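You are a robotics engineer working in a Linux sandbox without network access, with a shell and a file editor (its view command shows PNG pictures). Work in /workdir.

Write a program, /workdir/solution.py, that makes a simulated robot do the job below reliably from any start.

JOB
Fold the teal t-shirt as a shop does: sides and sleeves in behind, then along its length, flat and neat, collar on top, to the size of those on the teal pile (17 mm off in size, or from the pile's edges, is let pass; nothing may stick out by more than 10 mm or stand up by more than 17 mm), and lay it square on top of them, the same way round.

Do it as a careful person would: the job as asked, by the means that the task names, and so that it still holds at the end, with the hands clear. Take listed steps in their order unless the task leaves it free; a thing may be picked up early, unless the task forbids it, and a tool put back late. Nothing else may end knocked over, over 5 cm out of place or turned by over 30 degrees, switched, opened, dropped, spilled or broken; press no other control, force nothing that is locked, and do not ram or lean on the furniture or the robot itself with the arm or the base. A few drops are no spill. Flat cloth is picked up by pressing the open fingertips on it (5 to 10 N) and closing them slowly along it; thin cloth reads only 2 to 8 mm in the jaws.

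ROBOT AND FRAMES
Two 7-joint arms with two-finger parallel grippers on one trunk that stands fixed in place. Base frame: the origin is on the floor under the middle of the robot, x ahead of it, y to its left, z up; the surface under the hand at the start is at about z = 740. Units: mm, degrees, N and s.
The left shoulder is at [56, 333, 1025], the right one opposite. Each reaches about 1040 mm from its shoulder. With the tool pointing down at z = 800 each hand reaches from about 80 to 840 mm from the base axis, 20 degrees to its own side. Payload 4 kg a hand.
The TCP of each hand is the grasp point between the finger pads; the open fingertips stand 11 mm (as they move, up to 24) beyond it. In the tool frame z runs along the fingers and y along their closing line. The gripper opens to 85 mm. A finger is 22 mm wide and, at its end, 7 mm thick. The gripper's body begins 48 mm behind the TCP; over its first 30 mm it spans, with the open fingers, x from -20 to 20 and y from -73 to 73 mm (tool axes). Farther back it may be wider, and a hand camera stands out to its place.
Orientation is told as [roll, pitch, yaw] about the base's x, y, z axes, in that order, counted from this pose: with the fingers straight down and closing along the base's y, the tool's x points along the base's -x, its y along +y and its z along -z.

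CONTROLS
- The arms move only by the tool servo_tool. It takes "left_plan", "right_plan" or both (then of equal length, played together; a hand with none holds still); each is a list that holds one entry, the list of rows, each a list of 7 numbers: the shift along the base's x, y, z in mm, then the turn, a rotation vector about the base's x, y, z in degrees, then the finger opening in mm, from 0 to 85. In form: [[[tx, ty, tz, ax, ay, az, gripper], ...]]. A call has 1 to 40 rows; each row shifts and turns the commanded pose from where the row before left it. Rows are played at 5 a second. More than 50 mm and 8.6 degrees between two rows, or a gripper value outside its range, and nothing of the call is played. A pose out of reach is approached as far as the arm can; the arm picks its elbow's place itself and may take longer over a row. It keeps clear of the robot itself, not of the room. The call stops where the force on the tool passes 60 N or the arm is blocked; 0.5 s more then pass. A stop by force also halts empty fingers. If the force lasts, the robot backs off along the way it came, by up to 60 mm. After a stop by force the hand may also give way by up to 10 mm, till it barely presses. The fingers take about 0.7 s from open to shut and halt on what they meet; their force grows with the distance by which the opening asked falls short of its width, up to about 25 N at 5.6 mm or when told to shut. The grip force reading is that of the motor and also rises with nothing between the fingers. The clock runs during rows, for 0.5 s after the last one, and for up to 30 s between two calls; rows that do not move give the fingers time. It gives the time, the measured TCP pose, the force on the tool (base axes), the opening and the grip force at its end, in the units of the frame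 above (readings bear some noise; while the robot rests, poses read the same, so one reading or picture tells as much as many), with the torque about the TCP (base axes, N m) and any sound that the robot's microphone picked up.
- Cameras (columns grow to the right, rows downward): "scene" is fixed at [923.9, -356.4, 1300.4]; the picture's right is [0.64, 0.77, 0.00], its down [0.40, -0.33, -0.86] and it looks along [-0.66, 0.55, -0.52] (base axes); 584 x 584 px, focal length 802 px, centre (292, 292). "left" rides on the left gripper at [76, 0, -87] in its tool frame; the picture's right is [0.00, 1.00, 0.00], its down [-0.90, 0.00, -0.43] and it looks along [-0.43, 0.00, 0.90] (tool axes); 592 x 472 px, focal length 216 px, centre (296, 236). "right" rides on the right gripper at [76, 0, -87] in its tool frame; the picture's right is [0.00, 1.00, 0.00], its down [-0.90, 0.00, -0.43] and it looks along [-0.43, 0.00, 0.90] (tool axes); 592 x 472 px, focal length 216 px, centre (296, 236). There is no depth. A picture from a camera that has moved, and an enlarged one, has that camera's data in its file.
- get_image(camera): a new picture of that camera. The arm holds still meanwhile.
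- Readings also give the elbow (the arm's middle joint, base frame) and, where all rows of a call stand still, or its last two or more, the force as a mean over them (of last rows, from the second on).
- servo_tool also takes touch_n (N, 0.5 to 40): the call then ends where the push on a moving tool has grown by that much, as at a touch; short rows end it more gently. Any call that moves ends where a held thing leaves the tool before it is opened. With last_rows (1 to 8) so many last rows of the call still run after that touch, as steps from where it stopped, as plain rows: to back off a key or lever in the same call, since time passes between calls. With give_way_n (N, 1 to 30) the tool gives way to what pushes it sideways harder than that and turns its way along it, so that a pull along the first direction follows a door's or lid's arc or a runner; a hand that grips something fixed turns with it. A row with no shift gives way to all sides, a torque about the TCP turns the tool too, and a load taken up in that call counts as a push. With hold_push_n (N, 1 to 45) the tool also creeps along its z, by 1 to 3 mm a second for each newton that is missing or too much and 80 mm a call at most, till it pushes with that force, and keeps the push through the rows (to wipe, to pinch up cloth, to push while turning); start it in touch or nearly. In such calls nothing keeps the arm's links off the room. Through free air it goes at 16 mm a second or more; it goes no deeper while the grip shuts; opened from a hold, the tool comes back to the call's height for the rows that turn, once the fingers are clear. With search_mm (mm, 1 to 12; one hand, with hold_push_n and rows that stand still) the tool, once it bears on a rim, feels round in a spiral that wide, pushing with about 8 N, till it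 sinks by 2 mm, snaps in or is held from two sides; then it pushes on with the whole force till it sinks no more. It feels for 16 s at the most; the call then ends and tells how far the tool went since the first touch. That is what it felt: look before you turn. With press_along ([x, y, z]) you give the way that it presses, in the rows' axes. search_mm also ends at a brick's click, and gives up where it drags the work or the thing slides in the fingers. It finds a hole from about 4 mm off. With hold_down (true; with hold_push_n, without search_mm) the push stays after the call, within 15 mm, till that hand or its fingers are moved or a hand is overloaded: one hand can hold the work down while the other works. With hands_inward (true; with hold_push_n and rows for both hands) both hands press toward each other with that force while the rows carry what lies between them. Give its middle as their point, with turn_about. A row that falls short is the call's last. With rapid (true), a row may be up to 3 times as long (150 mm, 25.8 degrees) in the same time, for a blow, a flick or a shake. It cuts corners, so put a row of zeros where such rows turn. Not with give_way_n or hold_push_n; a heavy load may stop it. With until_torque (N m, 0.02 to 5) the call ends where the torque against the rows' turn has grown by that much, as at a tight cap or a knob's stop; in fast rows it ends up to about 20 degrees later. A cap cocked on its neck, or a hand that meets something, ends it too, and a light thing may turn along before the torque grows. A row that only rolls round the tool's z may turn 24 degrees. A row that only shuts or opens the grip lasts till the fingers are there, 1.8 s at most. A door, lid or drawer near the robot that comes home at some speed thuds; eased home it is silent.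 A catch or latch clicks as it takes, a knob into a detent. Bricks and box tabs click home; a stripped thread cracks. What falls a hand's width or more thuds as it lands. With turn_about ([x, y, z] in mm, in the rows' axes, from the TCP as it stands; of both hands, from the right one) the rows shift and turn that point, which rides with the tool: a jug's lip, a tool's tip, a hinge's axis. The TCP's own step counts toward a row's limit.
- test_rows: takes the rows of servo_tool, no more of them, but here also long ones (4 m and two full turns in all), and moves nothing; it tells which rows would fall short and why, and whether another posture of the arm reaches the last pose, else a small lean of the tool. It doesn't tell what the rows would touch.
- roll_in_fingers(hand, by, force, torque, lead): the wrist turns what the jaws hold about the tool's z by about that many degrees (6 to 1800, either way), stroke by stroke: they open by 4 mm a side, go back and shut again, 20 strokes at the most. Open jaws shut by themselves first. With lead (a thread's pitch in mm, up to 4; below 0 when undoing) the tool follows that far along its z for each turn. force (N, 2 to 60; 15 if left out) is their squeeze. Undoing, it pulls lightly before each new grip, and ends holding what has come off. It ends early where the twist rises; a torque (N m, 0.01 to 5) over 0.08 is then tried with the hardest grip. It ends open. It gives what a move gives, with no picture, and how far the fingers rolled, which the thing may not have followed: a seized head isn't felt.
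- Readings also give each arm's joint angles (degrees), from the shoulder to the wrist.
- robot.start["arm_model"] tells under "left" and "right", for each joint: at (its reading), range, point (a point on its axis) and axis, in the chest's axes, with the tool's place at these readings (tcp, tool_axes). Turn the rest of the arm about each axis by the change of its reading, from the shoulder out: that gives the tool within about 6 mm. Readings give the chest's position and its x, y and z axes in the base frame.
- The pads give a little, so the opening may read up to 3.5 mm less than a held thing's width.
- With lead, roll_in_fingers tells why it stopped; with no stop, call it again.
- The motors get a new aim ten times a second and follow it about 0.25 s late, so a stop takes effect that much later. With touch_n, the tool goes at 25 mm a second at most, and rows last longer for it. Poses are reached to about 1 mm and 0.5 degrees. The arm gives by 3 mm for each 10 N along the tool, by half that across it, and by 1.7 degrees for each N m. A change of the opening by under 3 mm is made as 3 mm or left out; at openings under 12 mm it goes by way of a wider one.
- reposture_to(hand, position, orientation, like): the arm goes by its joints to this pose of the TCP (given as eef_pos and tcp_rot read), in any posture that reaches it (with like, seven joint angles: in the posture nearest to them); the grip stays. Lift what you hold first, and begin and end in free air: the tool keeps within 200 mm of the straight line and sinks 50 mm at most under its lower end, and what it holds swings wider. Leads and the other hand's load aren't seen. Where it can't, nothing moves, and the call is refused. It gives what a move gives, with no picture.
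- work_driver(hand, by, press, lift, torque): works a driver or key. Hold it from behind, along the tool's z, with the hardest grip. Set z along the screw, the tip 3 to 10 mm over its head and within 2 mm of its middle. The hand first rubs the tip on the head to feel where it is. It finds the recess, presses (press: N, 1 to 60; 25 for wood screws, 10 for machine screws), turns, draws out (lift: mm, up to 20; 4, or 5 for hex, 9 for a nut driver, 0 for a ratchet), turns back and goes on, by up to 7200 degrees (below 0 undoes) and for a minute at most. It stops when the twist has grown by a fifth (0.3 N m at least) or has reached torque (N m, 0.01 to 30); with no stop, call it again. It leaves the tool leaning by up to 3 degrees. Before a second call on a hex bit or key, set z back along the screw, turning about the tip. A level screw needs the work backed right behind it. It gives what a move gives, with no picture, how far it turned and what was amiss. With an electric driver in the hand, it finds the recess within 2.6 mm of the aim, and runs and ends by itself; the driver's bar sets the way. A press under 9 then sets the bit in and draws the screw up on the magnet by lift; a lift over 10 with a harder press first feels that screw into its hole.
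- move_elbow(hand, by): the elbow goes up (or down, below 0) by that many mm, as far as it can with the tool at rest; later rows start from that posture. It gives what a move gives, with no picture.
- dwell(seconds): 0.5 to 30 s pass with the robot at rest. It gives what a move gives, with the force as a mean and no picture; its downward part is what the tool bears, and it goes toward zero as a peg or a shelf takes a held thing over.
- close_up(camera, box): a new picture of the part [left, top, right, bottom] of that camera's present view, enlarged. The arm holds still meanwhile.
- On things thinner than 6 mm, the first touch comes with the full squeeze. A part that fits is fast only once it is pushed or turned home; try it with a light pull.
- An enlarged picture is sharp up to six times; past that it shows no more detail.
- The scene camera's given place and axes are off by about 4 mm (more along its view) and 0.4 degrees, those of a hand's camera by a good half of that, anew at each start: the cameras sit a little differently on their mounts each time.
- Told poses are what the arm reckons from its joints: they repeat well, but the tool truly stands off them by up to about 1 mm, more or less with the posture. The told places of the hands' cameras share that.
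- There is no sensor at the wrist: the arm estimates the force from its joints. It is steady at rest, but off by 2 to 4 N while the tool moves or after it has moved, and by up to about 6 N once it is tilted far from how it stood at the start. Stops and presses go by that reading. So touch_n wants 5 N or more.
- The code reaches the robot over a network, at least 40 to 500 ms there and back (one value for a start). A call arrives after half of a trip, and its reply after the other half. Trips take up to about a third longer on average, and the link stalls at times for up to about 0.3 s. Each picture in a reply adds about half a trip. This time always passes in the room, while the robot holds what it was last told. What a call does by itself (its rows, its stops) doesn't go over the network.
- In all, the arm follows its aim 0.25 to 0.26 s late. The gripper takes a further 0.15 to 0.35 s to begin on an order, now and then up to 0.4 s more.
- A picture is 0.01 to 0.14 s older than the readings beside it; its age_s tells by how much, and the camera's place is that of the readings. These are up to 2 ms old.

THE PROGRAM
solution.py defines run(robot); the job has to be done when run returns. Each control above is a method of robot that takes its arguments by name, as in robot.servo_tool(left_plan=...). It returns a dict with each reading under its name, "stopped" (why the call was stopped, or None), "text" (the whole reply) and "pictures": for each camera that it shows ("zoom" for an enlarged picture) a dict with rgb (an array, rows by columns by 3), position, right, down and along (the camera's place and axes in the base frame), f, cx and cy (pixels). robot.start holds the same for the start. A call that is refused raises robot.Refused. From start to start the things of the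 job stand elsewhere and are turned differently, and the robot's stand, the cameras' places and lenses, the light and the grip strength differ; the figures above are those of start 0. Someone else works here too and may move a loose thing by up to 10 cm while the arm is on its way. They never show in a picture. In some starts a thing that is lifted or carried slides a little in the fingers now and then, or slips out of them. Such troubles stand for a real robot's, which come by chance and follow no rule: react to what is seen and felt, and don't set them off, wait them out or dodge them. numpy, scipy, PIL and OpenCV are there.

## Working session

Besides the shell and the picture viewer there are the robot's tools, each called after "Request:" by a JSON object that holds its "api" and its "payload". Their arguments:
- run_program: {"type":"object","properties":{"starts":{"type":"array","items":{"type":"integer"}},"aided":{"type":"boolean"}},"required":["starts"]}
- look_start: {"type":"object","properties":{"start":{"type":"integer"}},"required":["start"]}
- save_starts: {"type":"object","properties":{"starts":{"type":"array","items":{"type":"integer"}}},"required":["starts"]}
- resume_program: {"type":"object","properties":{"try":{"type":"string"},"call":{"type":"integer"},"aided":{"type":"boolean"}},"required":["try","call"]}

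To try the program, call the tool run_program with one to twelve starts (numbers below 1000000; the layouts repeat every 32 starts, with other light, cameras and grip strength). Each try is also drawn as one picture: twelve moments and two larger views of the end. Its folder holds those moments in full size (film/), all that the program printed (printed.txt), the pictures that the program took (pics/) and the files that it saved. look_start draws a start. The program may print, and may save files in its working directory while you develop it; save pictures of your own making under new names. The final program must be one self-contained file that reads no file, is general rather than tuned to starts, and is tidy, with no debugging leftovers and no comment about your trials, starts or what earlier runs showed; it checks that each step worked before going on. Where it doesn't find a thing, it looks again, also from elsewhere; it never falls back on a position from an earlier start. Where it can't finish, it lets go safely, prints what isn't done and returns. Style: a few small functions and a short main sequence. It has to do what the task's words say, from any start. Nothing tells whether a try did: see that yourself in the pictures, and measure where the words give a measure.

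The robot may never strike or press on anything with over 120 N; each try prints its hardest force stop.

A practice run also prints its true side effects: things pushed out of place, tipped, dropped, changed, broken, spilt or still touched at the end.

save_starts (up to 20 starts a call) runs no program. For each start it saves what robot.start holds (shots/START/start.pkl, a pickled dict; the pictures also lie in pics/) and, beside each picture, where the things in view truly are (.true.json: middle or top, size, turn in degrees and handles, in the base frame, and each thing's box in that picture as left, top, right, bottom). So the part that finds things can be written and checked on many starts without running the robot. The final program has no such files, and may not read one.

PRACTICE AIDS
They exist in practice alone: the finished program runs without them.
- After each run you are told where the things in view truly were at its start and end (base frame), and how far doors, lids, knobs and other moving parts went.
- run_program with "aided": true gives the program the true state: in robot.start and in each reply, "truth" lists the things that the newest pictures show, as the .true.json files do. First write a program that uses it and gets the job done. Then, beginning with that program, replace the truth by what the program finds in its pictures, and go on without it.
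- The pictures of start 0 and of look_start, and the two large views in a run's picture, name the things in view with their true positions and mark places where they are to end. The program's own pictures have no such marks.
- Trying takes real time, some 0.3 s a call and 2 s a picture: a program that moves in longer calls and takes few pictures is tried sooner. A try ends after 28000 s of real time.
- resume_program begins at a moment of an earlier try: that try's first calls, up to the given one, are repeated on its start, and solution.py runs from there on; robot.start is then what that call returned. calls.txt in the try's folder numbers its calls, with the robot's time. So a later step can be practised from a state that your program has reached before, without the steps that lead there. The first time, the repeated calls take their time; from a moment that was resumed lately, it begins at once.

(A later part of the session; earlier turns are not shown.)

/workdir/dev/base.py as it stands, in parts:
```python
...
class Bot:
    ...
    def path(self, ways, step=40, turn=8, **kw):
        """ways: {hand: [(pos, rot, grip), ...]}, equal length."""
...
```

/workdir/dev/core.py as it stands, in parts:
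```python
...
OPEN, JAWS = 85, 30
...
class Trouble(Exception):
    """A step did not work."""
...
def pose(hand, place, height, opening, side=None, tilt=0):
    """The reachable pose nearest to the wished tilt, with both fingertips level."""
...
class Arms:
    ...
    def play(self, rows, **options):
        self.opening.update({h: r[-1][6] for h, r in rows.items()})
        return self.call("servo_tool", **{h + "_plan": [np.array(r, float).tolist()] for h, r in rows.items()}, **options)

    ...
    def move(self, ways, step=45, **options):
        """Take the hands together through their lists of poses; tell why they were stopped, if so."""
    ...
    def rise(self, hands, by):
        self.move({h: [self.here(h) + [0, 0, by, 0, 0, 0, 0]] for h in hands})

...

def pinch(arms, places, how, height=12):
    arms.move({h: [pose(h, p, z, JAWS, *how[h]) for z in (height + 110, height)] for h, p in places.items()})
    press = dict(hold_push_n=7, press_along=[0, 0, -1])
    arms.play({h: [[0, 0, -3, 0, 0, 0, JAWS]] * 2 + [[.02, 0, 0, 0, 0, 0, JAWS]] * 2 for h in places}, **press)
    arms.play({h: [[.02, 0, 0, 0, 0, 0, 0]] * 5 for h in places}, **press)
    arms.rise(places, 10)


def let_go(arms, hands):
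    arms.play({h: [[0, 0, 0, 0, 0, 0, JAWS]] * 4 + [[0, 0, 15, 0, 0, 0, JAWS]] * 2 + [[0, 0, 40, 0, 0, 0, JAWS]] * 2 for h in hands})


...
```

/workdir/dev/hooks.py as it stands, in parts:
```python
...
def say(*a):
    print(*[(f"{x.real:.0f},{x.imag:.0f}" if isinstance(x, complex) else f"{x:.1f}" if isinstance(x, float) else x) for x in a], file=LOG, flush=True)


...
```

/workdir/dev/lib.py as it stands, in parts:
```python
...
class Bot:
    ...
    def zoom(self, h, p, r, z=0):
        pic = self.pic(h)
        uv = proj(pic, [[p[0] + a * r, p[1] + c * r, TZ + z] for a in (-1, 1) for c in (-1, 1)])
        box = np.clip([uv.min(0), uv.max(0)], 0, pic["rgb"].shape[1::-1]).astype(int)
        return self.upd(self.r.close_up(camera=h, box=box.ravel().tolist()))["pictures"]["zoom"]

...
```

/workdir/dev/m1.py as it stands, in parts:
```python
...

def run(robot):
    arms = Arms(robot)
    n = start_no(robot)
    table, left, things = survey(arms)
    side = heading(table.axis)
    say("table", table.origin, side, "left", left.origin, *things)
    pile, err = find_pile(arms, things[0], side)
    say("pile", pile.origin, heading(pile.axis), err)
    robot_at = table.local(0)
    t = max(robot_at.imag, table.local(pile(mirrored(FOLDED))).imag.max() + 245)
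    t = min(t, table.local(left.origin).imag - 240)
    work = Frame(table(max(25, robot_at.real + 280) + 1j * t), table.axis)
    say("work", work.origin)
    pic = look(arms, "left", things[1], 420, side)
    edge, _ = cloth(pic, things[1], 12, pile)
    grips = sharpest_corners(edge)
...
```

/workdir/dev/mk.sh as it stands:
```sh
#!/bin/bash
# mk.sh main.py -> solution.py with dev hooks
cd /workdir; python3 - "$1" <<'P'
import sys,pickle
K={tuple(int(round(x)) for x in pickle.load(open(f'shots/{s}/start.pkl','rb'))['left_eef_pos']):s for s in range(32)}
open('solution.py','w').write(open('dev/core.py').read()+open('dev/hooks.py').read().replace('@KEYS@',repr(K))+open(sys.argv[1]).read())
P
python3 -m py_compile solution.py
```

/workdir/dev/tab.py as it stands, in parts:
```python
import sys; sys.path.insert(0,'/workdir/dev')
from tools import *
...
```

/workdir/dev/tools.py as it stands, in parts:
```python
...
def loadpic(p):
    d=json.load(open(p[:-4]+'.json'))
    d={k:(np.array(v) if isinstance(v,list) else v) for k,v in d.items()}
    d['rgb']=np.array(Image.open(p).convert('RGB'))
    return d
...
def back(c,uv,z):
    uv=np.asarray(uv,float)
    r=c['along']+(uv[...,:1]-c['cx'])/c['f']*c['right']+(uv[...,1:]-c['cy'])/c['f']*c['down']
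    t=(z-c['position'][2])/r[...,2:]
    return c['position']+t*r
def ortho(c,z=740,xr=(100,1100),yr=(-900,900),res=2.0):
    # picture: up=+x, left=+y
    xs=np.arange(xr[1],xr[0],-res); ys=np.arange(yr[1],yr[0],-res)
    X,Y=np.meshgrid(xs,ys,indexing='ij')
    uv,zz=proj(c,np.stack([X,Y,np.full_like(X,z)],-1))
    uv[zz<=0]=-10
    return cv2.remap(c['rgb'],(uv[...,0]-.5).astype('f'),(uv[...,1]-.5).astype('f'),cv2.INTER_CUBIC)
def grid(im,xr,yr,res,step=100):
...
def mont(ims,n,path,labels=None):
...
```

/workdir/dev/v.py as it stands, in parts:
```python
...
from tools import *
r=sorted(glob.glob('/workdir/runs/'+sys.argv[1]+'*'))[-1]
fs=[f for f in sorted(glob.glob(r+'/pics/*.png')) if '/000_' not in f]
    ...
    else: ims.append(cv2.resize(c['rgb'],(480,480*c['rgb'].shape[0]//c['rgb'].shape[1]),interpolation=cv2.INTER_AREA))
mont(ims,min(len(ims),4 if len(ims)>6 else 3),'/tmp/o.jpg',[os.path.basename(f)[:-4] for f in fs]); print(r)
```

Request:
{"api": "run_program", "payload": {"starts": [9,19,28,12,4,15,2,22], "aided": true}}

```text
start 9: the program crashed; ended at 84 s after 31 calls; force stops 0; side effects: none; picture: runs/010_start9/film.png
truly, at the start (base frame, mm): teal t-shirt middle [480.0, 50.0, 764.0], its own corners (two of the hem, then the upper outer ends) [[476.0, 80.0, 741.0], [462.0, 59.0, 741.0], [499.0, -1.0, 741.0], [401.0, 73.0, 747.0]], the middle of its top edge [541.0, 44.0, 750.0], 23% lying open; folded teal t-shirt middle [544.0, -399.0, 792.0], turned -85.0 degrees; folded teal t-shirt middle [551.0, -389.0, 771.0], turned -83.0 degrees; folded teal t-shirt middle [547.0, -398.0, 750.0], turned -86.0 degrees
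truly, at the end (base frame, mm): teal t-shirt middle [578.0, 221.0, 761.0], its own corners (two of the hem, then the upper outer ends) [[355.0, 253.0, 756.0], [617.0, 284.0, 773.0], [598.0, 147.0, 741.0], [676.0, 222.0, 785.0]], the middle of its top edge [612.0, 283.0, 742.0], 27% lying open; folded teal t-shirt middle [544.0, -399.0, 792.0], turned -85.0 degrees; folded teal t-shirt middle [551.0, -389.0, 771.0], turned -83.0 degrees; folded teal t-shirt middle [547.0, -398.0, 750.0], turned -86.0 degrees
Traceback (most recent call last):
  File "solution.py", line 452, in run
    grips = [hem(q.real[abs(q.imag - k * T) < 4].max() - 17 + 1j * k * T) for k in (1, -1)]
                 ~~~~~~~~~~~~~~~~~~~~~~~~~~~~~~~~~~~^^
ValueError: zero-size array to reduction operation maximum which has no identity

start 19: the program crashed; ended at 90 s after 31 calls; force stops 0; side effects: none; picture: runs/010_start19/film.png
truly, at the start (base frame, mm): teal t-shirt middle [655.0, 86.0, 764.0], its own corners (two of the hem, then the upper outer ends) [[660.0, 116.0, 741.0], [640.0, 100.0, 741.0], [656.0, 31.0, 741.0], [588.0, 133.0, 747.0]], the middle of its top edge [710.0, 61.0, 750.0], 23% lying open; folded teal t-shirt middle [683.0, -206.0, 792.0], turned -77.0 degrees; folded teal t-shirt middle [689.0, -196.0, 771.0], turned -76.0 degrees; folded teal t-shirt middle [685.0, -203.0, 750.0], turned -79.0 degrees
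truly, at the end (base frame, mm): teal t-shirt middle [711.0, -57.0, 758.0], its own corners (two of the hem, then the upper outer ends) [[825.0, -26.0, 742.0], [747.0, -83.0, 751.0], [578.0, -68.0, 741.0], [879.0, 17.0, 741.0]], the middle of its top edge [736.0, -94.0, 787.0], 29% lying open
Traceback (most recent call last):
  File "solution.py", line 452, in run
    grips = [hem(q.real[abs(q.imag - k * T) < 4].max() - 17 + 1j * k * T) for k in (1, -1)]
                 ~~~~~~~~~~~~~~~~~~~~~~~~~~~~~~~~~~~^^
ValueError: zero-size array to reduction operation maximum which has no identity

start 28: the program ran to its end; ended at 130 s after 42 calls; force stops 0; side effects: none; picture: runs/010_start28/film.png
truly, at the start (base frame, mm): teal t-shirt middle [559.0, 70.0, 764.0], its own corners (two of the hem, then the upper outer ends) [[546.0, 97.0, 741.0], [539.0, 73.0, 741.0], [592.0, 26.0, 741.0], [477.0, 69.0, 747.0]], the middle of its top edge [618.0, 82.0, 750.0], 23% lying open; folded teal t-shirt middle [609.0, -181.0, 792.0], turned -123.0 degrees; folded teal t-shirt middle [614.0, -176.0, 771.0], turned -122.0 degrees; folded teal t-shirt middle [606.0, -179.0, 750.0], turned -125.0 degrees
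truly, at the end (base frame, mm): teal t-shirt middle [659.0, -15.0, 756.0], its own corners (two of the hem, then the upper outer ends) [[717.0, -59.0, 759.0], [492.0, -90.0, 753.0], [700.0, -66.0, 761.0], [740.0, -14.0, 741.0]], the middle of its top edge [810.0, 21.0, 757.0], 35% lying open; folded teal t-shirt middle [608.0, -183.0, 792.0], turned -121.0 degrees; folded teal t-shirt middle [612.0, -177.0, 771.0], turned -120.0 degrees

start 12: the program crashed; ended at 89 s after 31 calls; force stops 0; side effects: none; picture: runs/010_start12/film.png
truly, at the start (base frame, mm): teal t-shirt middle [501.0, -271.0, 764.0], its own corners (two of the hem, then the upper outer ends) [[498.0, -241.0, 741.0], [483.0, -261.0, 741.0], [517.0, -323.0, 741.0], [423.0, -244.0, 747.0]], the middle of its top edge [561.0, -280.0, 750.0], 24% lying open; folded teal t-shirt middle [561.0, -654.0, 792.0], turned -59.0 degrees; folded teal t-shirt middle [562.0, -651.0, 771.0], turned -58.0 degrees; folded teal t-shirt middle [561.0, -660.0, 750.0], turned -61.0 degrees
truly, at the end (base frame, mm): teal t-shirt middle [499.0, -228.0, 761.0], its own corners (two of the hem, then the upper outer ends) [[493.0, -291.0, 756.0], [285.0, -250.0, 757.0], [476.0, -243.0, 741.0], [566.0, -111.0, 743.0]], the middle of its top edge [645.0, -266.0, 771.0], 32% lying open
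Traceback (most recent call last):
  File "solution.py", line 452, in run
    grips = [hem(q.real[abs(q.imag - k * T) < 4].max() - 17 + 1j * k * T) for k in (1, -1)]
                 ~~~~~~~~~~~~~~~~~~~~~~~~~~~~~~~~~~~^^
ValueError: zero-size array to reduction operation maximum which has no identity

start 4: the program ran to its end; ended at 117 s after 42 calls; force stops 0; side effects: none; picture: runs/010_start4/film.png
truly, at the start (base frame, mm): teal t-shirt middle [407.0, 77.0, 764.0], its own corners (two of the hem, then the upper outer ends) [[395.0, 106.0, 741.0], [386.0, 82.0, 741.0], [436.0, 32.0, 741.0], [324.0, 82.0, 747.0]], the middle of its top edge [467.0, 86.0, 750.0], 24% lying open; folded teal t-shirt middle [464.0, -221.0, 792.0], turned -67.0 degrees; folded teal t-shirt middle [467.0, -219.0, 771.0], turned -65.0 degrees; folded teal t-shirt middle [465.0, -224.0, 750.0], turned -68.0 degrees
truly, at the end (base frame, mm): teal t-shirt middle [477.0, 120.0, 745.0], its own corners (two of the hem, then the upper outer ends) [[635.0, 272.0, 742.0], [625.0, -19.0, 742.0], [450.0, -79.0, 741.0], [444.0, 359.0, 749.0]], the middle of its top edge [550.0, 124.0, 747.0], 64% lying open; folded teal t-shirt middle [464.0, -221.0, 792.0], turned -67.0 degrees; folded teal t-shirt middle [467.0, -219.0, 771.0], turned -65.0 degrees; folded teal t-shirt middle [465.0, -224.0, 750.0], turned -68.0 degrees

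start 15: the program ran to its end; ended at 127 s after 42 calls; force stops 0; side effects: none; picture: runs/010_start15/film.png
truly, at the start (base frame, mm): teal t-shirt middle [556.0, 79.0, 764.0], its own corners (two of the hem, then the upper outer ends) [[561.0, 109.0, 741.0], [541.0, 93.0, 741.0], [557.0, 24.0, 741.0], [488.0, 126.0, 747.0]], the middle of its top edge [611.0, 54.0, 750.0], 23% lying open; folded teal t-shirt middle [575.0, -151.0, 792.0], turned -104.0 degrees; folded teal t-shirt middle [581.0, -153.0, 771.0], turned -103.0 degrees; folded teal t-shirt middle [574.0, -156.0, 750.0], turned -106.0 degrees
truly, at the end (base frame, mm): teal t-shirt middle [470.0, 173.0, 745.0], its own corners (two of the hem, then the upper outer ends) [[622.0, 316.0, 742.0], [621.0, 37.0, 742.0], [431.0, -33.0, 741.0], [435.0, 410.0, 749.0]], the middle of its top edge [543.0, 177.0, 746.0], 63% lying open; folded teal t-shirt middle [575.0, -151.0, 792.0], turned -104.0 degrees; folded teal t-shirt middle [581.0, -153.0, 771.0], turned -103.0 degrees

start 2: the program crashed; ended at 84 s after 31 calls; force stops 0; side effects: none; picture: runs/010_start2/film.png
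truly, at the start (base frame, mm): teal t-shirt middle [536.0, 100.0, 764.0], its own corners (two of the hem, then the upper outer ends) [[535.0, 131.0, 741.0], [519.0, 111.0, 741.0], [550.0, 48.0, 741.0], [460.0, 131.0, 747.0]], the middle of its top edge [596.0, 89.0, 750.0], 23% lying open; folded teal t-shirt middle [489.0, -298.0, 792.0], turned -80.0 degrees; folded teal t-shirt middle [495.0, -287.0, 771.0], turned -79.0 degrees; folded teal t-shirt middle [491.0, -294.0, 750.0], turned -81.0 degrees
truly, at the end (base frame, mm): teal t-shirt middle [586.0, 288.0, 756.0], its own corners (two of the hem, then the upper outer ends) [[341.0, 304.0, 758.0], [607.0, 318.0, 780.0], [636.0, 227.0, 744.0], [629.0, 283.0, 749.0]], the middle of its top edge [652.0, 252.0, 754.0], 28% lying open; folded teal t-shirt middle [489.0, -298.0, 792.0], turned -80.0 degrees; folded teal t-shirt middle [495.0, -287.0, 771.0], turned -79.0 degrees; folded teal t-shirt middle [491.0, -294.0, 750.0], turned -81.0 degrees
Traceback (most recent call last):
  File "solution.py", line 452, in run
    grips = [hem(q.real[abs(q.imag - k * T) < 4].max() - 17 + 1j * k * T) for k in (1, -1)]
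                 ~~~~~~~~~~~~~~~~~~~~~~~~~~~~~~~~~~~^^
ValueError: zero-size array to reduction operation maximum which has no identity

start 22: the program crashed; ended at 92 s after 31 calls; force stops 0; side effects: none; picture: runs/010_start22/film.png
truly, at the start (base frame, mm): teal t-shirt middle [482.0, -40.0, 764.0], its own corners (two of the hem, then the upper outer ends) [[470.0, -11.0, 741.0], [461.0, -35.0, 741.0], [511.0, -85.0, 741.0], [399.0, -35.0, 747.0]], the middle of its top edge [542.0, -32.0, 750.0], 23% lying open; folded teal t-shirt middle [618.0, -333.0, 792.0], turned -94.0 degrees; folded teal t-shirt middle [624.0, -331.0, 771.0], turned -93.0 degrees; folded teal t-shirt middle [618.0, -338.0, 750.0], turned -96.0 degrees
truly, at the end (base frame, mm): teal t-shirt middle [548.0, -196.0, 763.0], its own corners (two of the hem, then the upper outer ends) [[652.0, -245.0, 806.0], [747.0, -187.0, 747.0], [647.0, -191.0, 741.0], [340.0, -197.0, 741.0]], the middle of its top edge [504.0, -257.0, 783.0], 32% lying open; folded teal t-shirt middle [618.0, -333.0, 792.0], turned -94.0 degrees; folded teal t-shirt middle [624.0, -331.0, 771.0], turned -93.0 degrees; folded teal t-shirt middle [618.0, -338.0, 750.0], turned -96.0 degrees
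Traceback (most recent call last):
  File "solution.py", line 452, in run
    grips = [hem(q.real[abs(q.imag - k * T) < 4].max() - 17 + 1j * k * T) for k in (1, -1)]
                 ~~~~~~~~~~~~~~~~~~~~~~~~~~~~~~~~~~~^^
ValueError: zero-size array to reduction operation maximum which has no identity
```

```bash
cd /workdir; cat > dev/w.py <<'E'
# w.py <try prefix> [size] [first zoom] [last]: one row per start, its zoom pictures as top views
import sys; sys.path.insert(0,'/workdir/dev')
from tools import *
runs=sorted([r for p in sys.argv[1].split(',') for r in glob.glob('/workdir/runs/'+p+('' if 'start' in p else '_*'))],key=lambda r:(r.split('_start')[0],int(r.split('start')[-1])))
N=int(sys.argv[2]) if len(sys.argv)>2 else 300
sel=eval('np.s_['+sys.argv[3]+']') if len(sys.argv)>3 else np.s_[:]
cols=[]
for r in runs:
    fs=sorted(glob.glob(r+'/pics/*zoom.png'))[sel]
    col=[]
    for f in fs:
        c=loadpic(f); h,w=c['rgb'].shape[:2]; Z=float(os.environ.get('Z',745))
        m=back(c,[w/2,h/2],Z); R=float(os.environ.get('R',0)) or np.linalg.norm(back(c,[w/2,0],Z)-back(c,[w/2,h],Z))/2
        xr=(m[0]-R,m[0]+R); yr=(m[1]-R,m[1]+R)
        im=ortho(c,Z,xr,yr,R/N)[:2*N,:2*N]
        im=cv2.resize((255*(im/255.)**.8).astype('uint8'),(N,N),interpolation=cv2.INTER_AREA)
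        if os.environ.get('G'): im=grid(im,xr,yr,2*R/N,50)
        cv2.putText(im,r.split('start')[-1]+':'+os.path.basename(f)[:3],(3,N-5),0,.45,(255,0,255),1)
        col.append(im)
    cols.append(col)
n=max(map(len,cols)); B=np.zeros((N,N,3),'uint8')
if os.environ.get('W'): mont([i for c in cols for i in c],int(os.environ['W']),'/tmp/o.jpg')
else: mont([(c[k] if k<len(c) else B) for k in range(n) for c in cols],len(cols),'/tmp/o.jpg')
E
python3 dev/w.py 010 240 1:; cat runs/010_start9/log.txt; cat runs/010_start4/log.txt | tail -28
```

```text
1[9|6] L 381,250,440,-0,t6 F-0,-0,1 g85.1/0 e336 
2[18|12] R 380,-250,440,0,t6 F2,0,-1 g85.1/0 e-336 
table 298,48 -1.0 left 427,573 535,-400 460,45
5[21|17] L 400,332,380,0,t9 F-1,1,0 g85.1/0 e334 R 475,-399,321,-1,t9 F0,0,0 g85.1/0 e-348 
pile 544,-398 7.0 1.1
work 322,-6
7[24|20] L 400,48,311,-1,t9 F-1,0,0 g85.1/0 e286 R 401,-333,379,0,t9 F1,-2,1 g85.1/0 e-334 
grips 462,-33 422,135
  SHOT 9 heap [[476, 80, 741], [462, 59, 741], [499, -1, 741], [401, 73, 747], [541, 44, 750]] 808.0 0.2
10[27|25] L 422,135,30,-32,t24 F-1,0,1 g30.0/0 e227 R 462,-32,31,58,t24 F2,0,-0 g30.0/0 e-265 
11[28|33] L 422,135,15,-32,t24 F-0,1,1 g30.0/0 e212 R 462,-32,13,58,t24 F2,-0,2 g30.0/0 e-258 
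12[35|99] L 422,135,2,-32,t24 F-2,0,7 g1.5/23 e201 R 463,-32,3,59,t24 F1,-2,7 g3.6/6 e-254 
13[36|123] L 422,134,9,-32,t24 F-0,1,0 g1.5/23 e207 R 461,-33,9,58,t24 F1,-2,-1 g3.6/6 e-257 
14[40|172] L 583,89,450,-25,t24 F-1,0,-0 g1.5/23 e310 R 580,-109,451,23,t24 F0,-2,-1 g3.6/6 e-302 
15[44|238] L 584,170,451,-16,t24 F1,-3,-0 g1.5/22 e333 R 578,-190,451,15,t24 F1,2,-0 g4.0/7 e-321 STOP stopped in row 19 (right hand): the force on the tool change
16[49|333] L 424,166,5,-25,t21 F1,-0,0 g1.5/23 e210 R 420,-181,5,22,t18 F3,-0,2 g3.6/6 e-236 
17[52|361] L 425,166,116,-25,t21 F-1,1,-0 g30.4/0 e314 R 419,-181,115,22,t18 F0,0,1 g30.4/0 e-304 
18[55|363] L 483,-9,430,-1,t9 F-1,1,0 g84.7/0 e214 R 400,-333,380,0,t9 F0,-1,-0 g85.1/0 e-335 
  SHOT 20 lay1 face True [[673, 113, 742], [661, -185, 742], [464, -199, 741], [490, 197, 752], [586, -40, 747]] 772.0 0.6
grips 659,95 653,-171
21[58|369] L 658,95,30,-22,t12 F-1,0,-1 g30.0/0 e264 R 653,-170,30,15,t12 F0,-1,-0 g30.4/0 e-269 
22[60|373] L 658,95,11,-22,t12 F-1,0,-0 g30.0/0 e261 R 654,-170,16,15,t12 F0,-0,2 g30.4/0 e-267 
23[64|404] L 659,95,2,-22,t13 F-2,0,6 g2.1/22 e259 R 654,-171,1,15,t12 F-2,-1,6 g0.0/18 e-265 
24[65|410] L 658,95,6,-22,t12 F-0,0,-1 g2.1/23 e259 R 653,-171,8,15,t12 F0,-0,0 g0.0/18 e-266 
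25[68|428] L 584,113,451,-23,t24 F1,1,-1 g2.1/22 e316 R 580,-133,450,21,t24 F2,-1,2 g0.0/18 e-303 
26[73|452] L 587,230,450,-11,t24 F-1,-0,0 g2.1/23 e342 R 578,-251,451,9,t24 F-0,-2,1 g0.0/18 e-328 
27[78|480] L 342,227,6,-21,t4 F0,0,3 g2.1/22 e283 R 333,-238,5,19,t1 F1,-0,0 g0.0/18 e-271 
28[81|496] L 342,226,116,-21,t3 F-1,-0,1 g30.0/0 e338 R 333,-238,116,19,t0 F0,-1,-1 g30.0/0 e-315 
29[83|499] L 481,-8,430,-1,t9 F-2,1,0 g85.1/0 e219 R 400,-333,380,-0,t9 F1,-1,0 g85.1/0 e-336 
  SHOT 31 lay2 face False [[355, 253, 756], [617, 284, 773], [598, 147, 741], [676, 222, 785], [612, 283, 742]] 797.0 0.3
14[38|190] L 545,241,450,-11,t24 F-1,-2,-0 g1.6/32 e342 R 541,42,449,37,t24 F-1,-1,-3 g3.2/8 e-233 
15[43|248] L 546,325,450,-0,t24 F-1,-3,0 g1.6/32 e347 R 539,-45,450,30,t24 F-1,2,-1 g3.6/9 e-279 STOP stopped in row 20 (right hand): the force on the tool change
16[49|325] L 385,323,5,-1,t6 F1,-2,2 g1.6/32 e338 R 380,-34,5,42,t24 F1,0,1 g3.2/8 e-157 
17[52|346] L 386,323,115,-1,t6 F-1,-0,-3 g30.4/0 e355 R 379,-35,116,42,t24 F-0,-0,-0 g30.0/0 e-249 
18[54|348] L 443,143,430,-1,t9 F0,0,-0 g85.2/0 e320 R 400,-333,380,0,t9 F-1,1,-1 g85.2/0 e-338 
  SHOT 20 lay1 face True [[635, 269, 742], [627, -20, 742], [450, -79, 741], [444, 359, 749], [549, 124, 747]] 768.0 0.6
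grips 616,254 614,-9
21[59|354] L 617,253,31,-8,t12 F-1,-2,-2 g30.4/0 e343 R 614,-9,29,30,t12 F0,0,-1 g29.6/0 e-177 
22[60|358] L 617,253,15,-8,t12 F-1,-1,2 g30.4/0 e340 R 614,-9,11,30,t12 F0,0,2 g29.6/0 e-173 
23[62|373] L 617,253,7,-8,t12 F-0,-0,2 g0.0/22 e339 R 615,-9,1,30,t12 F-0,-0,5 g0.0/26 e-173 
24[64|383] L 616,253,15,-8,t12 F-0,-2,-0 g0.0/23 e340 R 614,-9,8,30,t12 F-0,-1,-2 g0.0/26 e-175 
25[68|390] L 546,262,448,-8,t24 F-0,-1,1 g0.0/23 e346 R 542,19,449,37,t24 F-1,-0,0 g0.0/26 e-243 
26[74|397] L 546,379,452,5,t24 F-1,-1,-0 g0.0/23 e352 R 539,-98,450,26,t24 F-1,1,0 g0.0/26 e-296 
27[79|402] L 301,376,5,10,t9 F1,-0,1 g0.0/23 e403 R 293,-86,6,46,t9 F1,1,-0 g0.0/26 e-177 
28[82|405] L 301,376,116,10,t9 F0,-0,1 g30.0/0 e375 R 293,-86,116,46,t9 F-1,-0,-1 g30.0/0 e-272 
29[85|408] L 443,143,430,-1,t9 F-1,0,1 g85.2/0 e330 R 401,-332,379,0,t9 F0,1,-0 g84.8/0 e-339 
  SHOT 31 lay2 face True [[635, 271, 742], [627, -21, 742], [450, -79, 741], [444, 359, 749], [550, 124, 747]] 768.0 0.6
grips 616,240 612,9 115
32[89|414] L 616,239,30,-9,t12 F-1,-2,0 g30.4/0 e353 R 612,8,31,31,t12 F-1,1,-2 g30.0/0 e-160 
33[91|417] L 617,239,13,-9,t12 F-1,-0,1 g30.4/0 e350 R 611,9,13,32,t12 F-0,1,1 g30.0/0 e-156 
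34[95|437] L 617,239,1,-9,t12 F-3,-0,6 g0.0/22 e347 R 613,9,2,32,t12 F-2,-1,7 g0.0/25 e-154 
35[96|441] L 616,239,9,-9,t12 F0,0,-1 g0.0/22 e348 R 612,9,7,32,t12 F-0,-0,-1 g0.0/25 e-155 
36[99|448] L 544,246,450,-11,t24 F-2,-2,0 g0.0/22 e354 R 539,35,450,37,t24 F1,-0,-1 g0.0/24 e-229 
37[105|455] L 547,380,449,6,t24 F0,-1,-0 g0.0/22 e361 R 540,-100,449,26,t24 F1,2,-2 g0.0/25 e-291 
38[111|460] L 336,376,5,9,t3 F1,1,1 g0.0/22 e409 R 329,-88,5,42,t15 F1,-0,1 g0.0/25 e-185 
39[114|463] L 337,376,116,9,t3 F-0,-1,-1 g30.0/0 e390 R 329,-88,116,42,t15 F-0,1,-1 g30.0/0 e-267 
40[117|466] L 442,142,430,-1,t9 F-1,-0,0 g85.2/0 e338 R 400,-332,379,-0,t9 F-1,-0,-0 g85.2/0 e-342 
  SHOT 42 lay3 face True [[635, 272, 742], [625, -19, 742], [450, -79, 741], [444, 359, 749], [550, 124, 747]] 768.0 0.6
```

View /tmp/o.jpg

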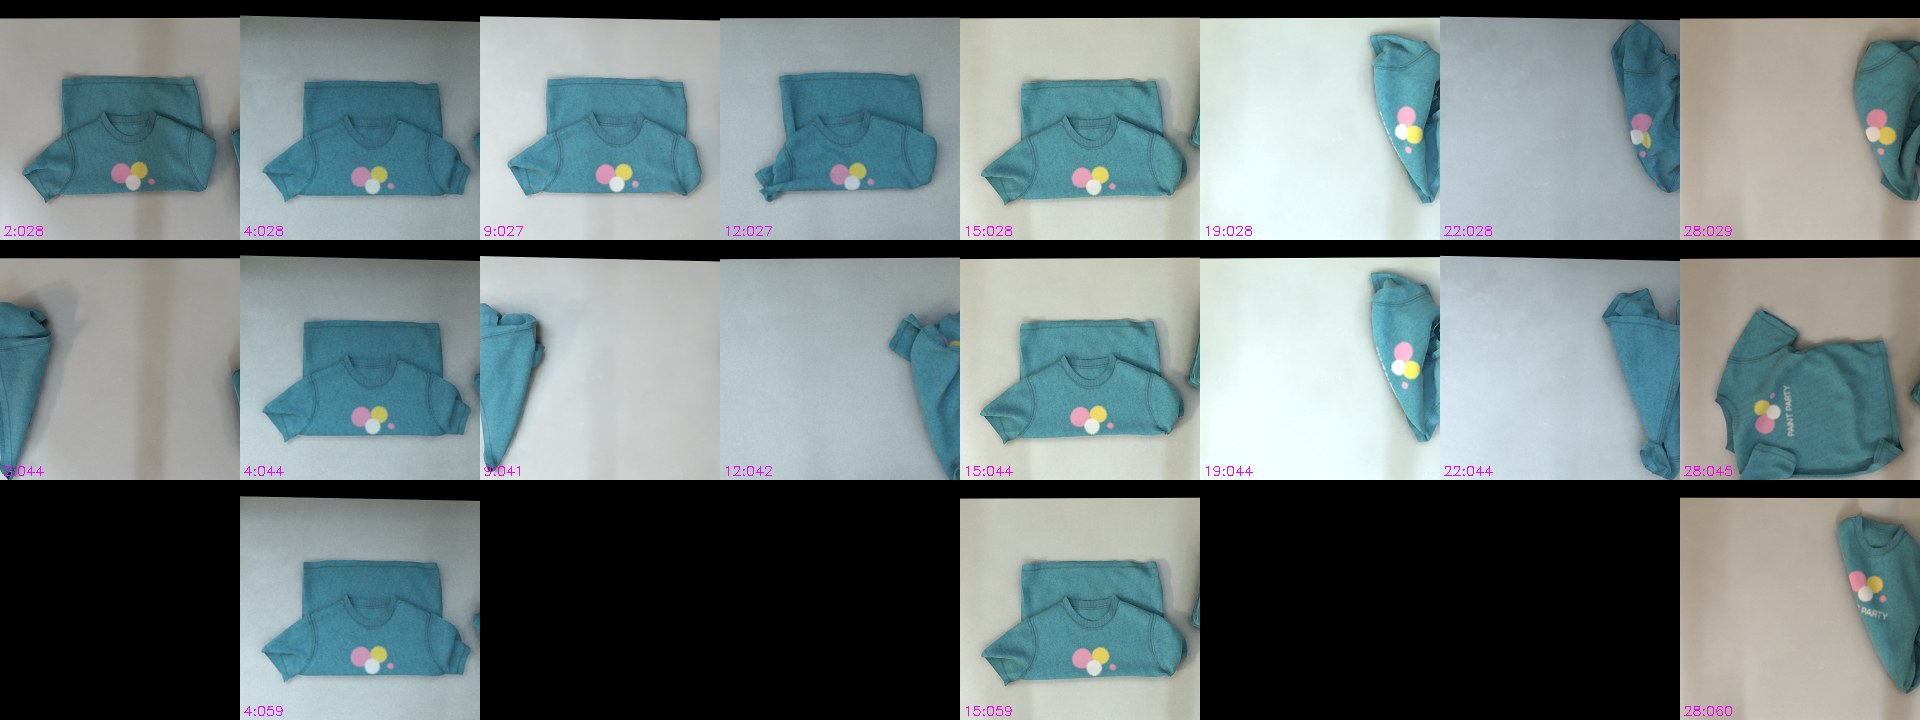

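```bash
cd /workdir; python3 - <<'E'
s=open('dev/core.py').read()
a=s.index('def pinch'); b=s.index('def let_go')
s=s[:a]+'''def holds(arms, hand):
    return arms.state[hand + "_finger_gap"] > .6


def pinch(arms, places, how, height=22):
    """Press the open fingertips on the cloth and shut them along it; an empty hand tries again."""
    press = dict(hold_push_n=7, press_along=[0, 0, -1])
    arms.move({h: [pose(h, p, z, JAWS, *how[h]) for z in (height + 100, height)] for h, p in places.items()})
    empty = list(places)
    for opening in (JAWS, JAWS + 10, JAWS + 20):
        arms.play({h: [[0, 0, -4, 0, 0, 0, opening]] * 3 + [[.02, 0, 0, 0, 0, 0, opening]] * 7 for h in empty}, **press)
        arms.play({h: [[.02, 0, 0, 0, 0, 0, 0]] * 5 for h in empty}, **press)
        arms.rise(empty, 10)
        empty = [h for h in places if not holds(arms, h)]
        if not empty:
            return
        arms.move({h: [pose(h, places[h], height, opening + 10, *how[h])] * 4 for h in empty})
    raise Trouble("the fingers did not catch the cloth")


'''+s[b:]
open('dev/core.py','w').write(s)
s=open('dev/m1.py').read()
s=s.replace('def run(robot):','def run(robot):\n    try:\n        main(robot)\n    except Exception as e:\n        import traceback; say(traceback.format_exc()); print("EXC", repr(e)[:80])\n\n\ndef main(robot):')
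open('dev/m1.py','w').write(s)
E
dev/mk.sh dev/m1.py
```

```text
(no output)
```

Request:
{"api": "run_program", "payload": {"starts": [9,19,28,12,4,15,2,22], "aided": true}}

```text
start 9: the program ran to its end; ended at 109 s after 42 calls; force stops 0; side effects: none; picture: runs/011_start9/film.png
truly, at the start (base frame, mm): teal t-shirt middle [480.0, 50.0, 764.0], its own corners (two of the hem, then the upper outer ends) [[476.0, 80.0, 741.0], [462.0, 59.0, 741.0], [499.0, -1.0, 741.0], [401.0, 73.0, 747.0]], the middle of its top edge [541.0, 44.0, 750.0], 23% lying open; folded teal t-shirt middle [544.0, -399.0, 792.0], turned -85.0 degrees; folded teal t-shirt middle [551.0, -389.0, 771.0], turned -83.0 degrees; folded teal t-shirt middle [547.0, -398.0, 750.0], turned -86.0 degrees
truly, at the end (base frame, mm): teal t-shirt middle [527.0, -9.0, 746.0], its own corners (two of the hem, then the upper outer ends) [[740.0, 128.0, 742.0], [732.0, -139.0, 749.0], [463.0, -203.0, 741.0], [416.0, 153.0, 741.0]], the middle of its top edge [353.0, -13.0, 742.0], 85% lying open; folded teal t-shirt middle [544.0, -399.0, 792.0], turned -85.0 degrees; folded teal t-shirt middle [551.0, -389.0, 771.0], turned -83.0 degrees; folded teal t-shirt middle [547.0, -398.0, 750.0], turned -86.0 degrees

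start 19: the program ran to its end; ended at 123 s after 42 calls; force stops 0; side effects: none; picture: runs/011_start19/film.png
truly, at the start (base frame, mm): teal t-shirt middle [655.0, 86.0, 764.0], its own corners (two of the hem, then the upper outer ends) [[660.0, 116.0, 741.0], [640.0, 100.0, 741.0], [656.0, 31.0, 741.0], [588.0, 133.0, 747.0]], the middle of its top edge [710.0, 61.0, 750.0], 23% lying open; folded teal t-shirt middle [683.0, -206.0, 792.0], turned -77.0 degrees; folded teal t-shirt middle [689.0, -196.0, 771.0], turned -76.0 degrees; folded teal t-shirt middle [685.0, -203.0, 750.0], turned -79.0 degrees
truly, at the end (base frame, mm): teal t-shirt middle [628.0, 141.0, 748.0], its own corners (two of the hem, then the upper outer ends) [[831.0, 294.0, 742.0], [831.0, 41.0, 742.0], [578.0, -40.0, 744.0], [572.0, 283.0, 741.0]], the middle of its top edge [464.0, 137.0, 751.0], 78% lying open

start 28: the program ran to its end; ended at 125 s after 42 calls; force stops 0; side effects: none; picture: runs/011_start28/film.png
truly, at the start (base frame, mm): teal t-shirt middle [559.0, 70.0, 764.0], its own corners (two of the hem, then the upper outer ends) [[546.0, 97.0, 741.0], [539.0, 73.0, 741.0], [592.0, 26.0, 741.0], [477.0, 69.0, 747.0]], the middle of its top edge [618.0, 82.0, 750.0], 23% lying open; folded teal t-shirt middle [609.0, -181.0, 792.0], turned -123.0 degrees; folded teal t-shirt middle [614.0, -176.0, 771.0], turned -122.0 degrees; folded teal t-shirt middle [606.0, -179.0, 750.0], turned -125.0 degrees
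truly, at the end (base frame, mm): teal t-shirt middle [562.0, 201.0, 748.0], its own corners (two of the hem, then the upper outer ends) [[732.0, 366.0, 746.0], [757.0, 142.0, 745.0], [508.0, -17.0, 748.0], [483.0, 387.0, 762.0]], the middle of its top edge [468.0, 184.0, 746.0], 73% lying open; folded teal t-shirt middle [609.0, -181.0, 792.0], turned -123.0 degrees; folded teal t-shirt middle [614.0, -176.0, 771.0], turned -122.0 degrees

start 12: the program ran to its end; ended at 122 s after 42 calls; force stops 0; side effects: none; picture: runs/011_start12/film.png
truly, at the start (base frame, mm): teal t-shirt middle [501.0, -271.0, 764.0], its own corners (two of the hem, then the upper outer ends) [[498.0, -241.0, 741.0], [483.0, -261.0, 741.0], [517.0, -323.0, 741.0], [423.0, -244.0, 747.0]], the middle of its top edge [561.0, -280.0, 750.0], 24% lying open; folded teal t-shirt middle [561.0, -654.0, 792.0], turned -59.0 degrees; folded teal t-shirt middle [562.0, -651.0, 771.0], turned -58.0 degrees; folded teal t-shirt middle [561.0, -660.0, 750.0], turned -61.0 degrees
truly, at the end (base frame, mm): teal t-shirt middle [462.0, 14.0, 745.0], its own corners (two of the hem, then the upper outer ends) [[662.0, 154.0, 750.0], [677.0, -117.0, 742.0], [383.0, -219.0, 750.0], [421.0, 134.0, 760.0]], the middle of its top edge [311.0, -1.0, 765.0], 87% lying open

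start 4: the program ran to its end; ended at 116 s after 42 calls; force stops 0; side effects: none; picture: runs/011_start4/film.png
truly, at the start (base frame, mm): teal t-shirt middle [407.0, 77.0, 764.0], its own corners (two of the hem, then the upper outer ends) [[395.0, 106.0, 741.0], [386.0, 82.0, 741.0], [436.0, 32.0, 741.0], [324.0, 82.0, 747.0]], the middle of its top edge [467.0, 86.0, 750.0], 24% lying open; folded teal t-shirt middle [464.0, -221.0, 792.0], turned -67.0 degrees; folded teal t-shirt middle [467.0, -219.0, 771.0], turned -65.0 degrees; folded teal t-shirt middle [465.0, -224.0, 750.0], turned -68.0 degrees
truly, at the end (base frame, mm): teal t-shirt middle [466.0, 160.0, 745.0], its own corners (two of the hem, then the upper outer ends) [[678.0, 308.0, 742.0], [685.0, 23.0, 742.0], [390.0, -56.0, 758.0], [434.0, 258.0, 762.0]], the middle of its top edge [285.0, 155.0, 754.0], 86% lying open; folded teal t-shirt middle [464.0, -221.0, 792.0], turned -67.0 degrees; folded teal t-shirt middle [467.0, -219.0, 771.0], turned -65.0 degrees; folded teal t-shirt middle [465.0, -224.0, 750.0], turned -68.0 degrees

start 15: the program ran to its end; ended at 126 s after 42 calls; force stops 0; side effects: none; picture: runs/011_start15/film.png
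truly, at the start (base frame, mm): teal t-shirt middle [556.0, 79.0, 764.0], its own corners (two of the hem, then the upper outer ends) [[561.0, 109.0, 741.0], [541.0, 93.0, 741.0], [557.0, 24.0, 741.0], [488.0, 126.0, 747.0]], the middle of its top edge [611.0, 54.0, 750.0], 23% lying open; folded teal t-shirt middle [575.0, -151.0, 792.0], turned -104.0 degrees; folded teal t-shirt middle [581.0, -153.0, 771.0], turned -103.0 degrees; folded teal t-shirt middle [574.0, -156.0, 750.0], turned -106.0 degrees
truly, at the end (base frame, mm): teal t-shirt middle [479.0, 211.0, 746.0], its own corners (two of the hem, then the upper outer ends) [[682.0, 362.0, 742.0], [711.0, 90.0, 742.0], [427.0, 16.0, 741.0], [417.0, 342.0, 759.0]], the middle of its top edge [302.0, 197.0, 750.0], 84% lying open; folded teal t-shirt middle [575.0, -151.0, 792.0], turned -104.0 degrees; folded teal t-shirt middle [581.0, -153.0, 771.0], turned -103.0 degrees

start 2: the program ran to its end; ended at 115 s after 42 calls; force stops 0; side effects: none; picture: runs/011_start2/film.png
truly, at the start (base frame, mm): teal t-shirt middle [536.0, 100.0, 764.0], its own corners (two of the hem, then the upper outer ends) [[535.0, 131.0, 741.0], [519.0, 111.0, 741.0], [550.0, 48.0, 741.0], [460.0, 131.0, 747.0]], the middle of its top edge [596.0, 89.0, 750.0], 23% lying open; folded teal t-shirt middle [489.0, -298.0, 792.0], turned -80.0 degrees; folded teal t-shirt middle [495.0, -287.0, 771.0], turned -79.0 degrees; folded teal t-shirt middle [491.0, -294.0, 750.0], turned -81.0 degrees
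truly, at the end (base frame, mm): teal t-shirt middle [510.0, 64.0, 748.0], its own corners (two of the hem, then the upper outer ends) [[701.0, 225.0, 742.0], [722.0, -50.0, 750.0], [440.0, -151.0, 744.0], [446.0, 224.0, 762.0]], the middle of its top edge [418.0, 43.0, 756.0], 79% lying open; folded teal t-shirt middle [489.0, -298.0, 792.0], turned -80.0 degrees; folded teal t-shirt middle [495.0, -287.0, 771.0], turned -79.0 degrees; folded teal t-shirt middle [491.0, -294.0, 750.0], turned -81.0 degrees

start 22: the program ran to its end; ended at 125 s after 42 calls; force stops 0; side effects: none; picture: runs/011_start22/film.png
truly, at the start (base frame, mm): teal t-shirt middle [482.0, -40.0, 764.0], its own corners (two of the hem, then the upper outer ends) [[470.0, -11.0, 741.0], [461.0, -35.0, 741.0], [511.0, -85.0, 741.0], [399.0, -35.0, 747.0]], the middle of its top edge [542.0, -32.0, 750.0], 23% lying open; folded teal t-shirt middle [618.0, -333.0, 792.0], turned -94.0 degrees; folded teal t-shirt middle [624.0, -331.0, 771.0], turned -93.0 degrees; folded teal t-shirt middle [618.0, -338.0, 750.0], turned -96.0 degrees
truly, at the end (base frame, mm): teal t-shirt middle [506.0, 3.0, 746.0], its own corners (two of the hem, then the upper outer ends) [[707.0, 157.0, 742.0], [731.0, -104.0, 742.0], [478.0, -164.0, 759.0], [419.0, 198.0, 757.0]], the middle of its top edge [378.0, -26.0, 753.0], 80% lying open; folded teal t-shirt middle [618.0, -333.0, 792.0], turned -94.0 degrees; folded teal t-shirt middle [624.0, -331.0, 771.0], turned -93.0 degrees; folded teal t-shirt middle [618.0, -338.0, 750.0], turned -96.0 degrees
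```

```bash
cd /workdir; python3 dev/w.py 011 240 1:; cat runs/011_start19/log.txt | cut -c1-150
```

```text
1[8|5] L 380,250,440,-0,t6 F0,-1,1 g85.3/0 e339 
2[17|12] R 380,-249,440,0,t6 F-1,-0,-2 g85.3/0 e-336 
table 398,70 -0.0 left 518,666 640,-220 635,70
5[21|18] L 399,333,380,-0,t9 F0,-2,0 g85.3/0 e342 R 580,-221,321,0,t9 F1,-0,-2 g85.3/0 e-309 
pile 682,-206 13.9 1.4
work 423,144
7[24|21] L 576,71,311,-0,t9 F1,-1,1 g85.3/0 e213 R 400,-332,379,-0,t9 F-0,-2,-2 g85.3/0 e-334 
grips 608,17 620,186
  SHOT 9 heap [[660, 116, 741], [640, 100, 741], [656, 31, 741], [588, 133, 747], [710, 61, 750]] 808.0 0.2
10[29|33] L 620,186,29,-49,t24 F0,-0,2 g30.0/0 e361 R 607,17,30,41,t24 F1,0,-2 g30.4/0 e-210 
11[32|55] L 619,185,11,-49,t24 F1,-0,4 g30.0/0 e363 R 609,18,3,41,t24 F-1,0,7 g30.8/1 e-200 
12[36|121] L 620,185,2,-49,t24 F-0,-1,7 g1.5/27 e364 R 611,18,4,40,t25 F2,-2,7 g5.2/19 e-203 
13[37|135] L 620,185,10,-49,t24 F1,0,2 g1.5/27 e363 R 608,17,7,41,t24 F1,1,-2 g5.2/18 e-205 
14[41|188] L 683,244,450,-8,t24 F0,-1,2 g1.5/26 e308 R 683,44,450,31,t36 F1,-1,-2 g5.2/18 e-226 
15[45|238] L 683,318,450,-1,t24 F2,-3,1 g1.5/27 e330 R 684,-30,450,26,t33 F2,3,-2 g5.2/18 e-254 STOP stopped in row 17 (right hand): the force on the 
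16[51|301] L 523,311,5,-2,t24 F1,-2,3 g1.5/27 e324 R 523,-22,6,33,t24 F2,2,0 g4.8/18 e-180 
17[54|335] L 522,310,116,-2,t24 F1,-1,-0 g30.4/0 e331 R 523,-23,116,33,t24 F0,-1,-1 g30.0/0 e-234 
18[57|339] L 583,144,430,-0,t9 F1,0,-1 g85.3/0 e254 R 400,-333,380,-0,t9 F-0,0,-1 g85.3/0 e-336 
  SHOT 20 lay1 face True [[780, 269, 743], [746, -21, 742], [571, 5, 741], [587, 356, 751], [688, 117, 746]] 766.0 0.6
grips 762,250 746,-6
21[62|347] L 761,250,30,-6,t12 F1,-0,0 g30.0/0 e293 R 746,-6,30,25,t15 F1,1,-2 g30.0/0 e-183 
22[64|366] L 761,250,3,-6,t12 F1,-0,2 g30.0/0 e292 R 748,-5,2,25,t16 F-2,-2,7 g30.4/0 e-180 
23[71|421] L 762,249,2,-7,t12 F-0,-1,7 g4.1/27 e293 R 748,-2,2,26,t16 F-1,3,7 g3.6/9 e-181 
24[72|436] L 762,249,7,-7,t12 F1,-2,-1 g3.6/27 e293 R 747,-5,2,26,t15 F2,2,0 g3.6/8 e-181 
25[76|485] L 683,263,450,-6,t24 F0,-1,2 g3.6/27 e314 R 683,26,450,30,t36 F0,0,-2 g3.6/8 e-232 
26[77|503] L 684,276,449,-5,t24 F0,-3,0 g4.1/26 e318 R 682,12,449,29,t35 F-0,3,-2 g3.6/9 e-239 STOP stopped in row 5 (left hand): the force on the too
27[82|552] L 437,269,6,-9,t18 F3,-1,3 g3.6/26 e295 R 438,18,6,43,t24 F0,0,-1 g3.6/8 e-144 
28[86|567] L 437,269,116,-9,t18 F1,-1,-0 g29.5/0 e319 R 439,17,115,42,t24 F0,-0,-2 g30.4/0 e-218 
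29[88|571] L 583,144,430,-0,t9 F1,-1,1 g85.3/0 e256 R 399,-333,380,0,t9 F2,-0,-2 g84.8/0 e-337 
  SHOT 31 lay2 face True [[465, 282, 751], [454, 0, 753], [669, -19, 741], [735, 367, 751], [814, 126, 746]] 770.0 0.8
grips 778,249 771,19 115
32[94|580] L 778,249,30,-6,t12 F1,-1,2 g29.5/0 e295 R 772,19,31,26,t21 F-0,-0,-2 g29.5/0 e-171 
33[96|594] L 777,250,8,-6,t12 F1,-1,3 g29.5/0 e295 R 773,21,2,26,t21 F-2,-0,6 g30.4/1 e-169 
34[103|640] L 778,249,2,-6,t12 F-1,-0,7 g2.0/7 e294 R 773,23,2,26,t21 F-2,1,8 g2.4/26 e-167 
35[104|652] L 778,249,7,-6,t12 F-0,-0,0 g2.0/7 e295 R 772,19,2,26,t21 F0,2,1 g2.4/26 e-168 
36[108|675] L 683,249,449,-8,t24 F1,-1,2 g2.0/7 e312 R 683,38,449,30,t36 F1,1,-2 g2.4/27 e-222 
37[111|689] L 683,272,450,-5,t24 F-0,-4,1 g2.4/8 e320 R 682,13,449,29,t35 F0,4,-1 g2.4/27 e-231 STOP stopped in row 8 (left hand): the force on the to
38[116|718] L 474,267,4,-9,t25 F3,-3,3 g2.0/7 e290 R 474,21,6,40,t24 F0,1,-0 g2.4/27 e-151 
39[118|735] L 474,268,116,-9,t24 F2,-0,2 g30.0/0 e314 R 473,20,116,40,t24 F1,1,-2 g30.4/0 e-211 
40[122|738] L 583,144,428,0,t9 F0,0,1 g85.3/0 e253 R 401,-331,379,0,t9 F0,-1,-2 g85.3/0 e-338 
  SHOT 42 lay3 face False [[831, 294, 742], [831, 41, 742], [578, -40, 744], [572, 283, 741], [464, 137, 751]] 784.0 0.8
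```

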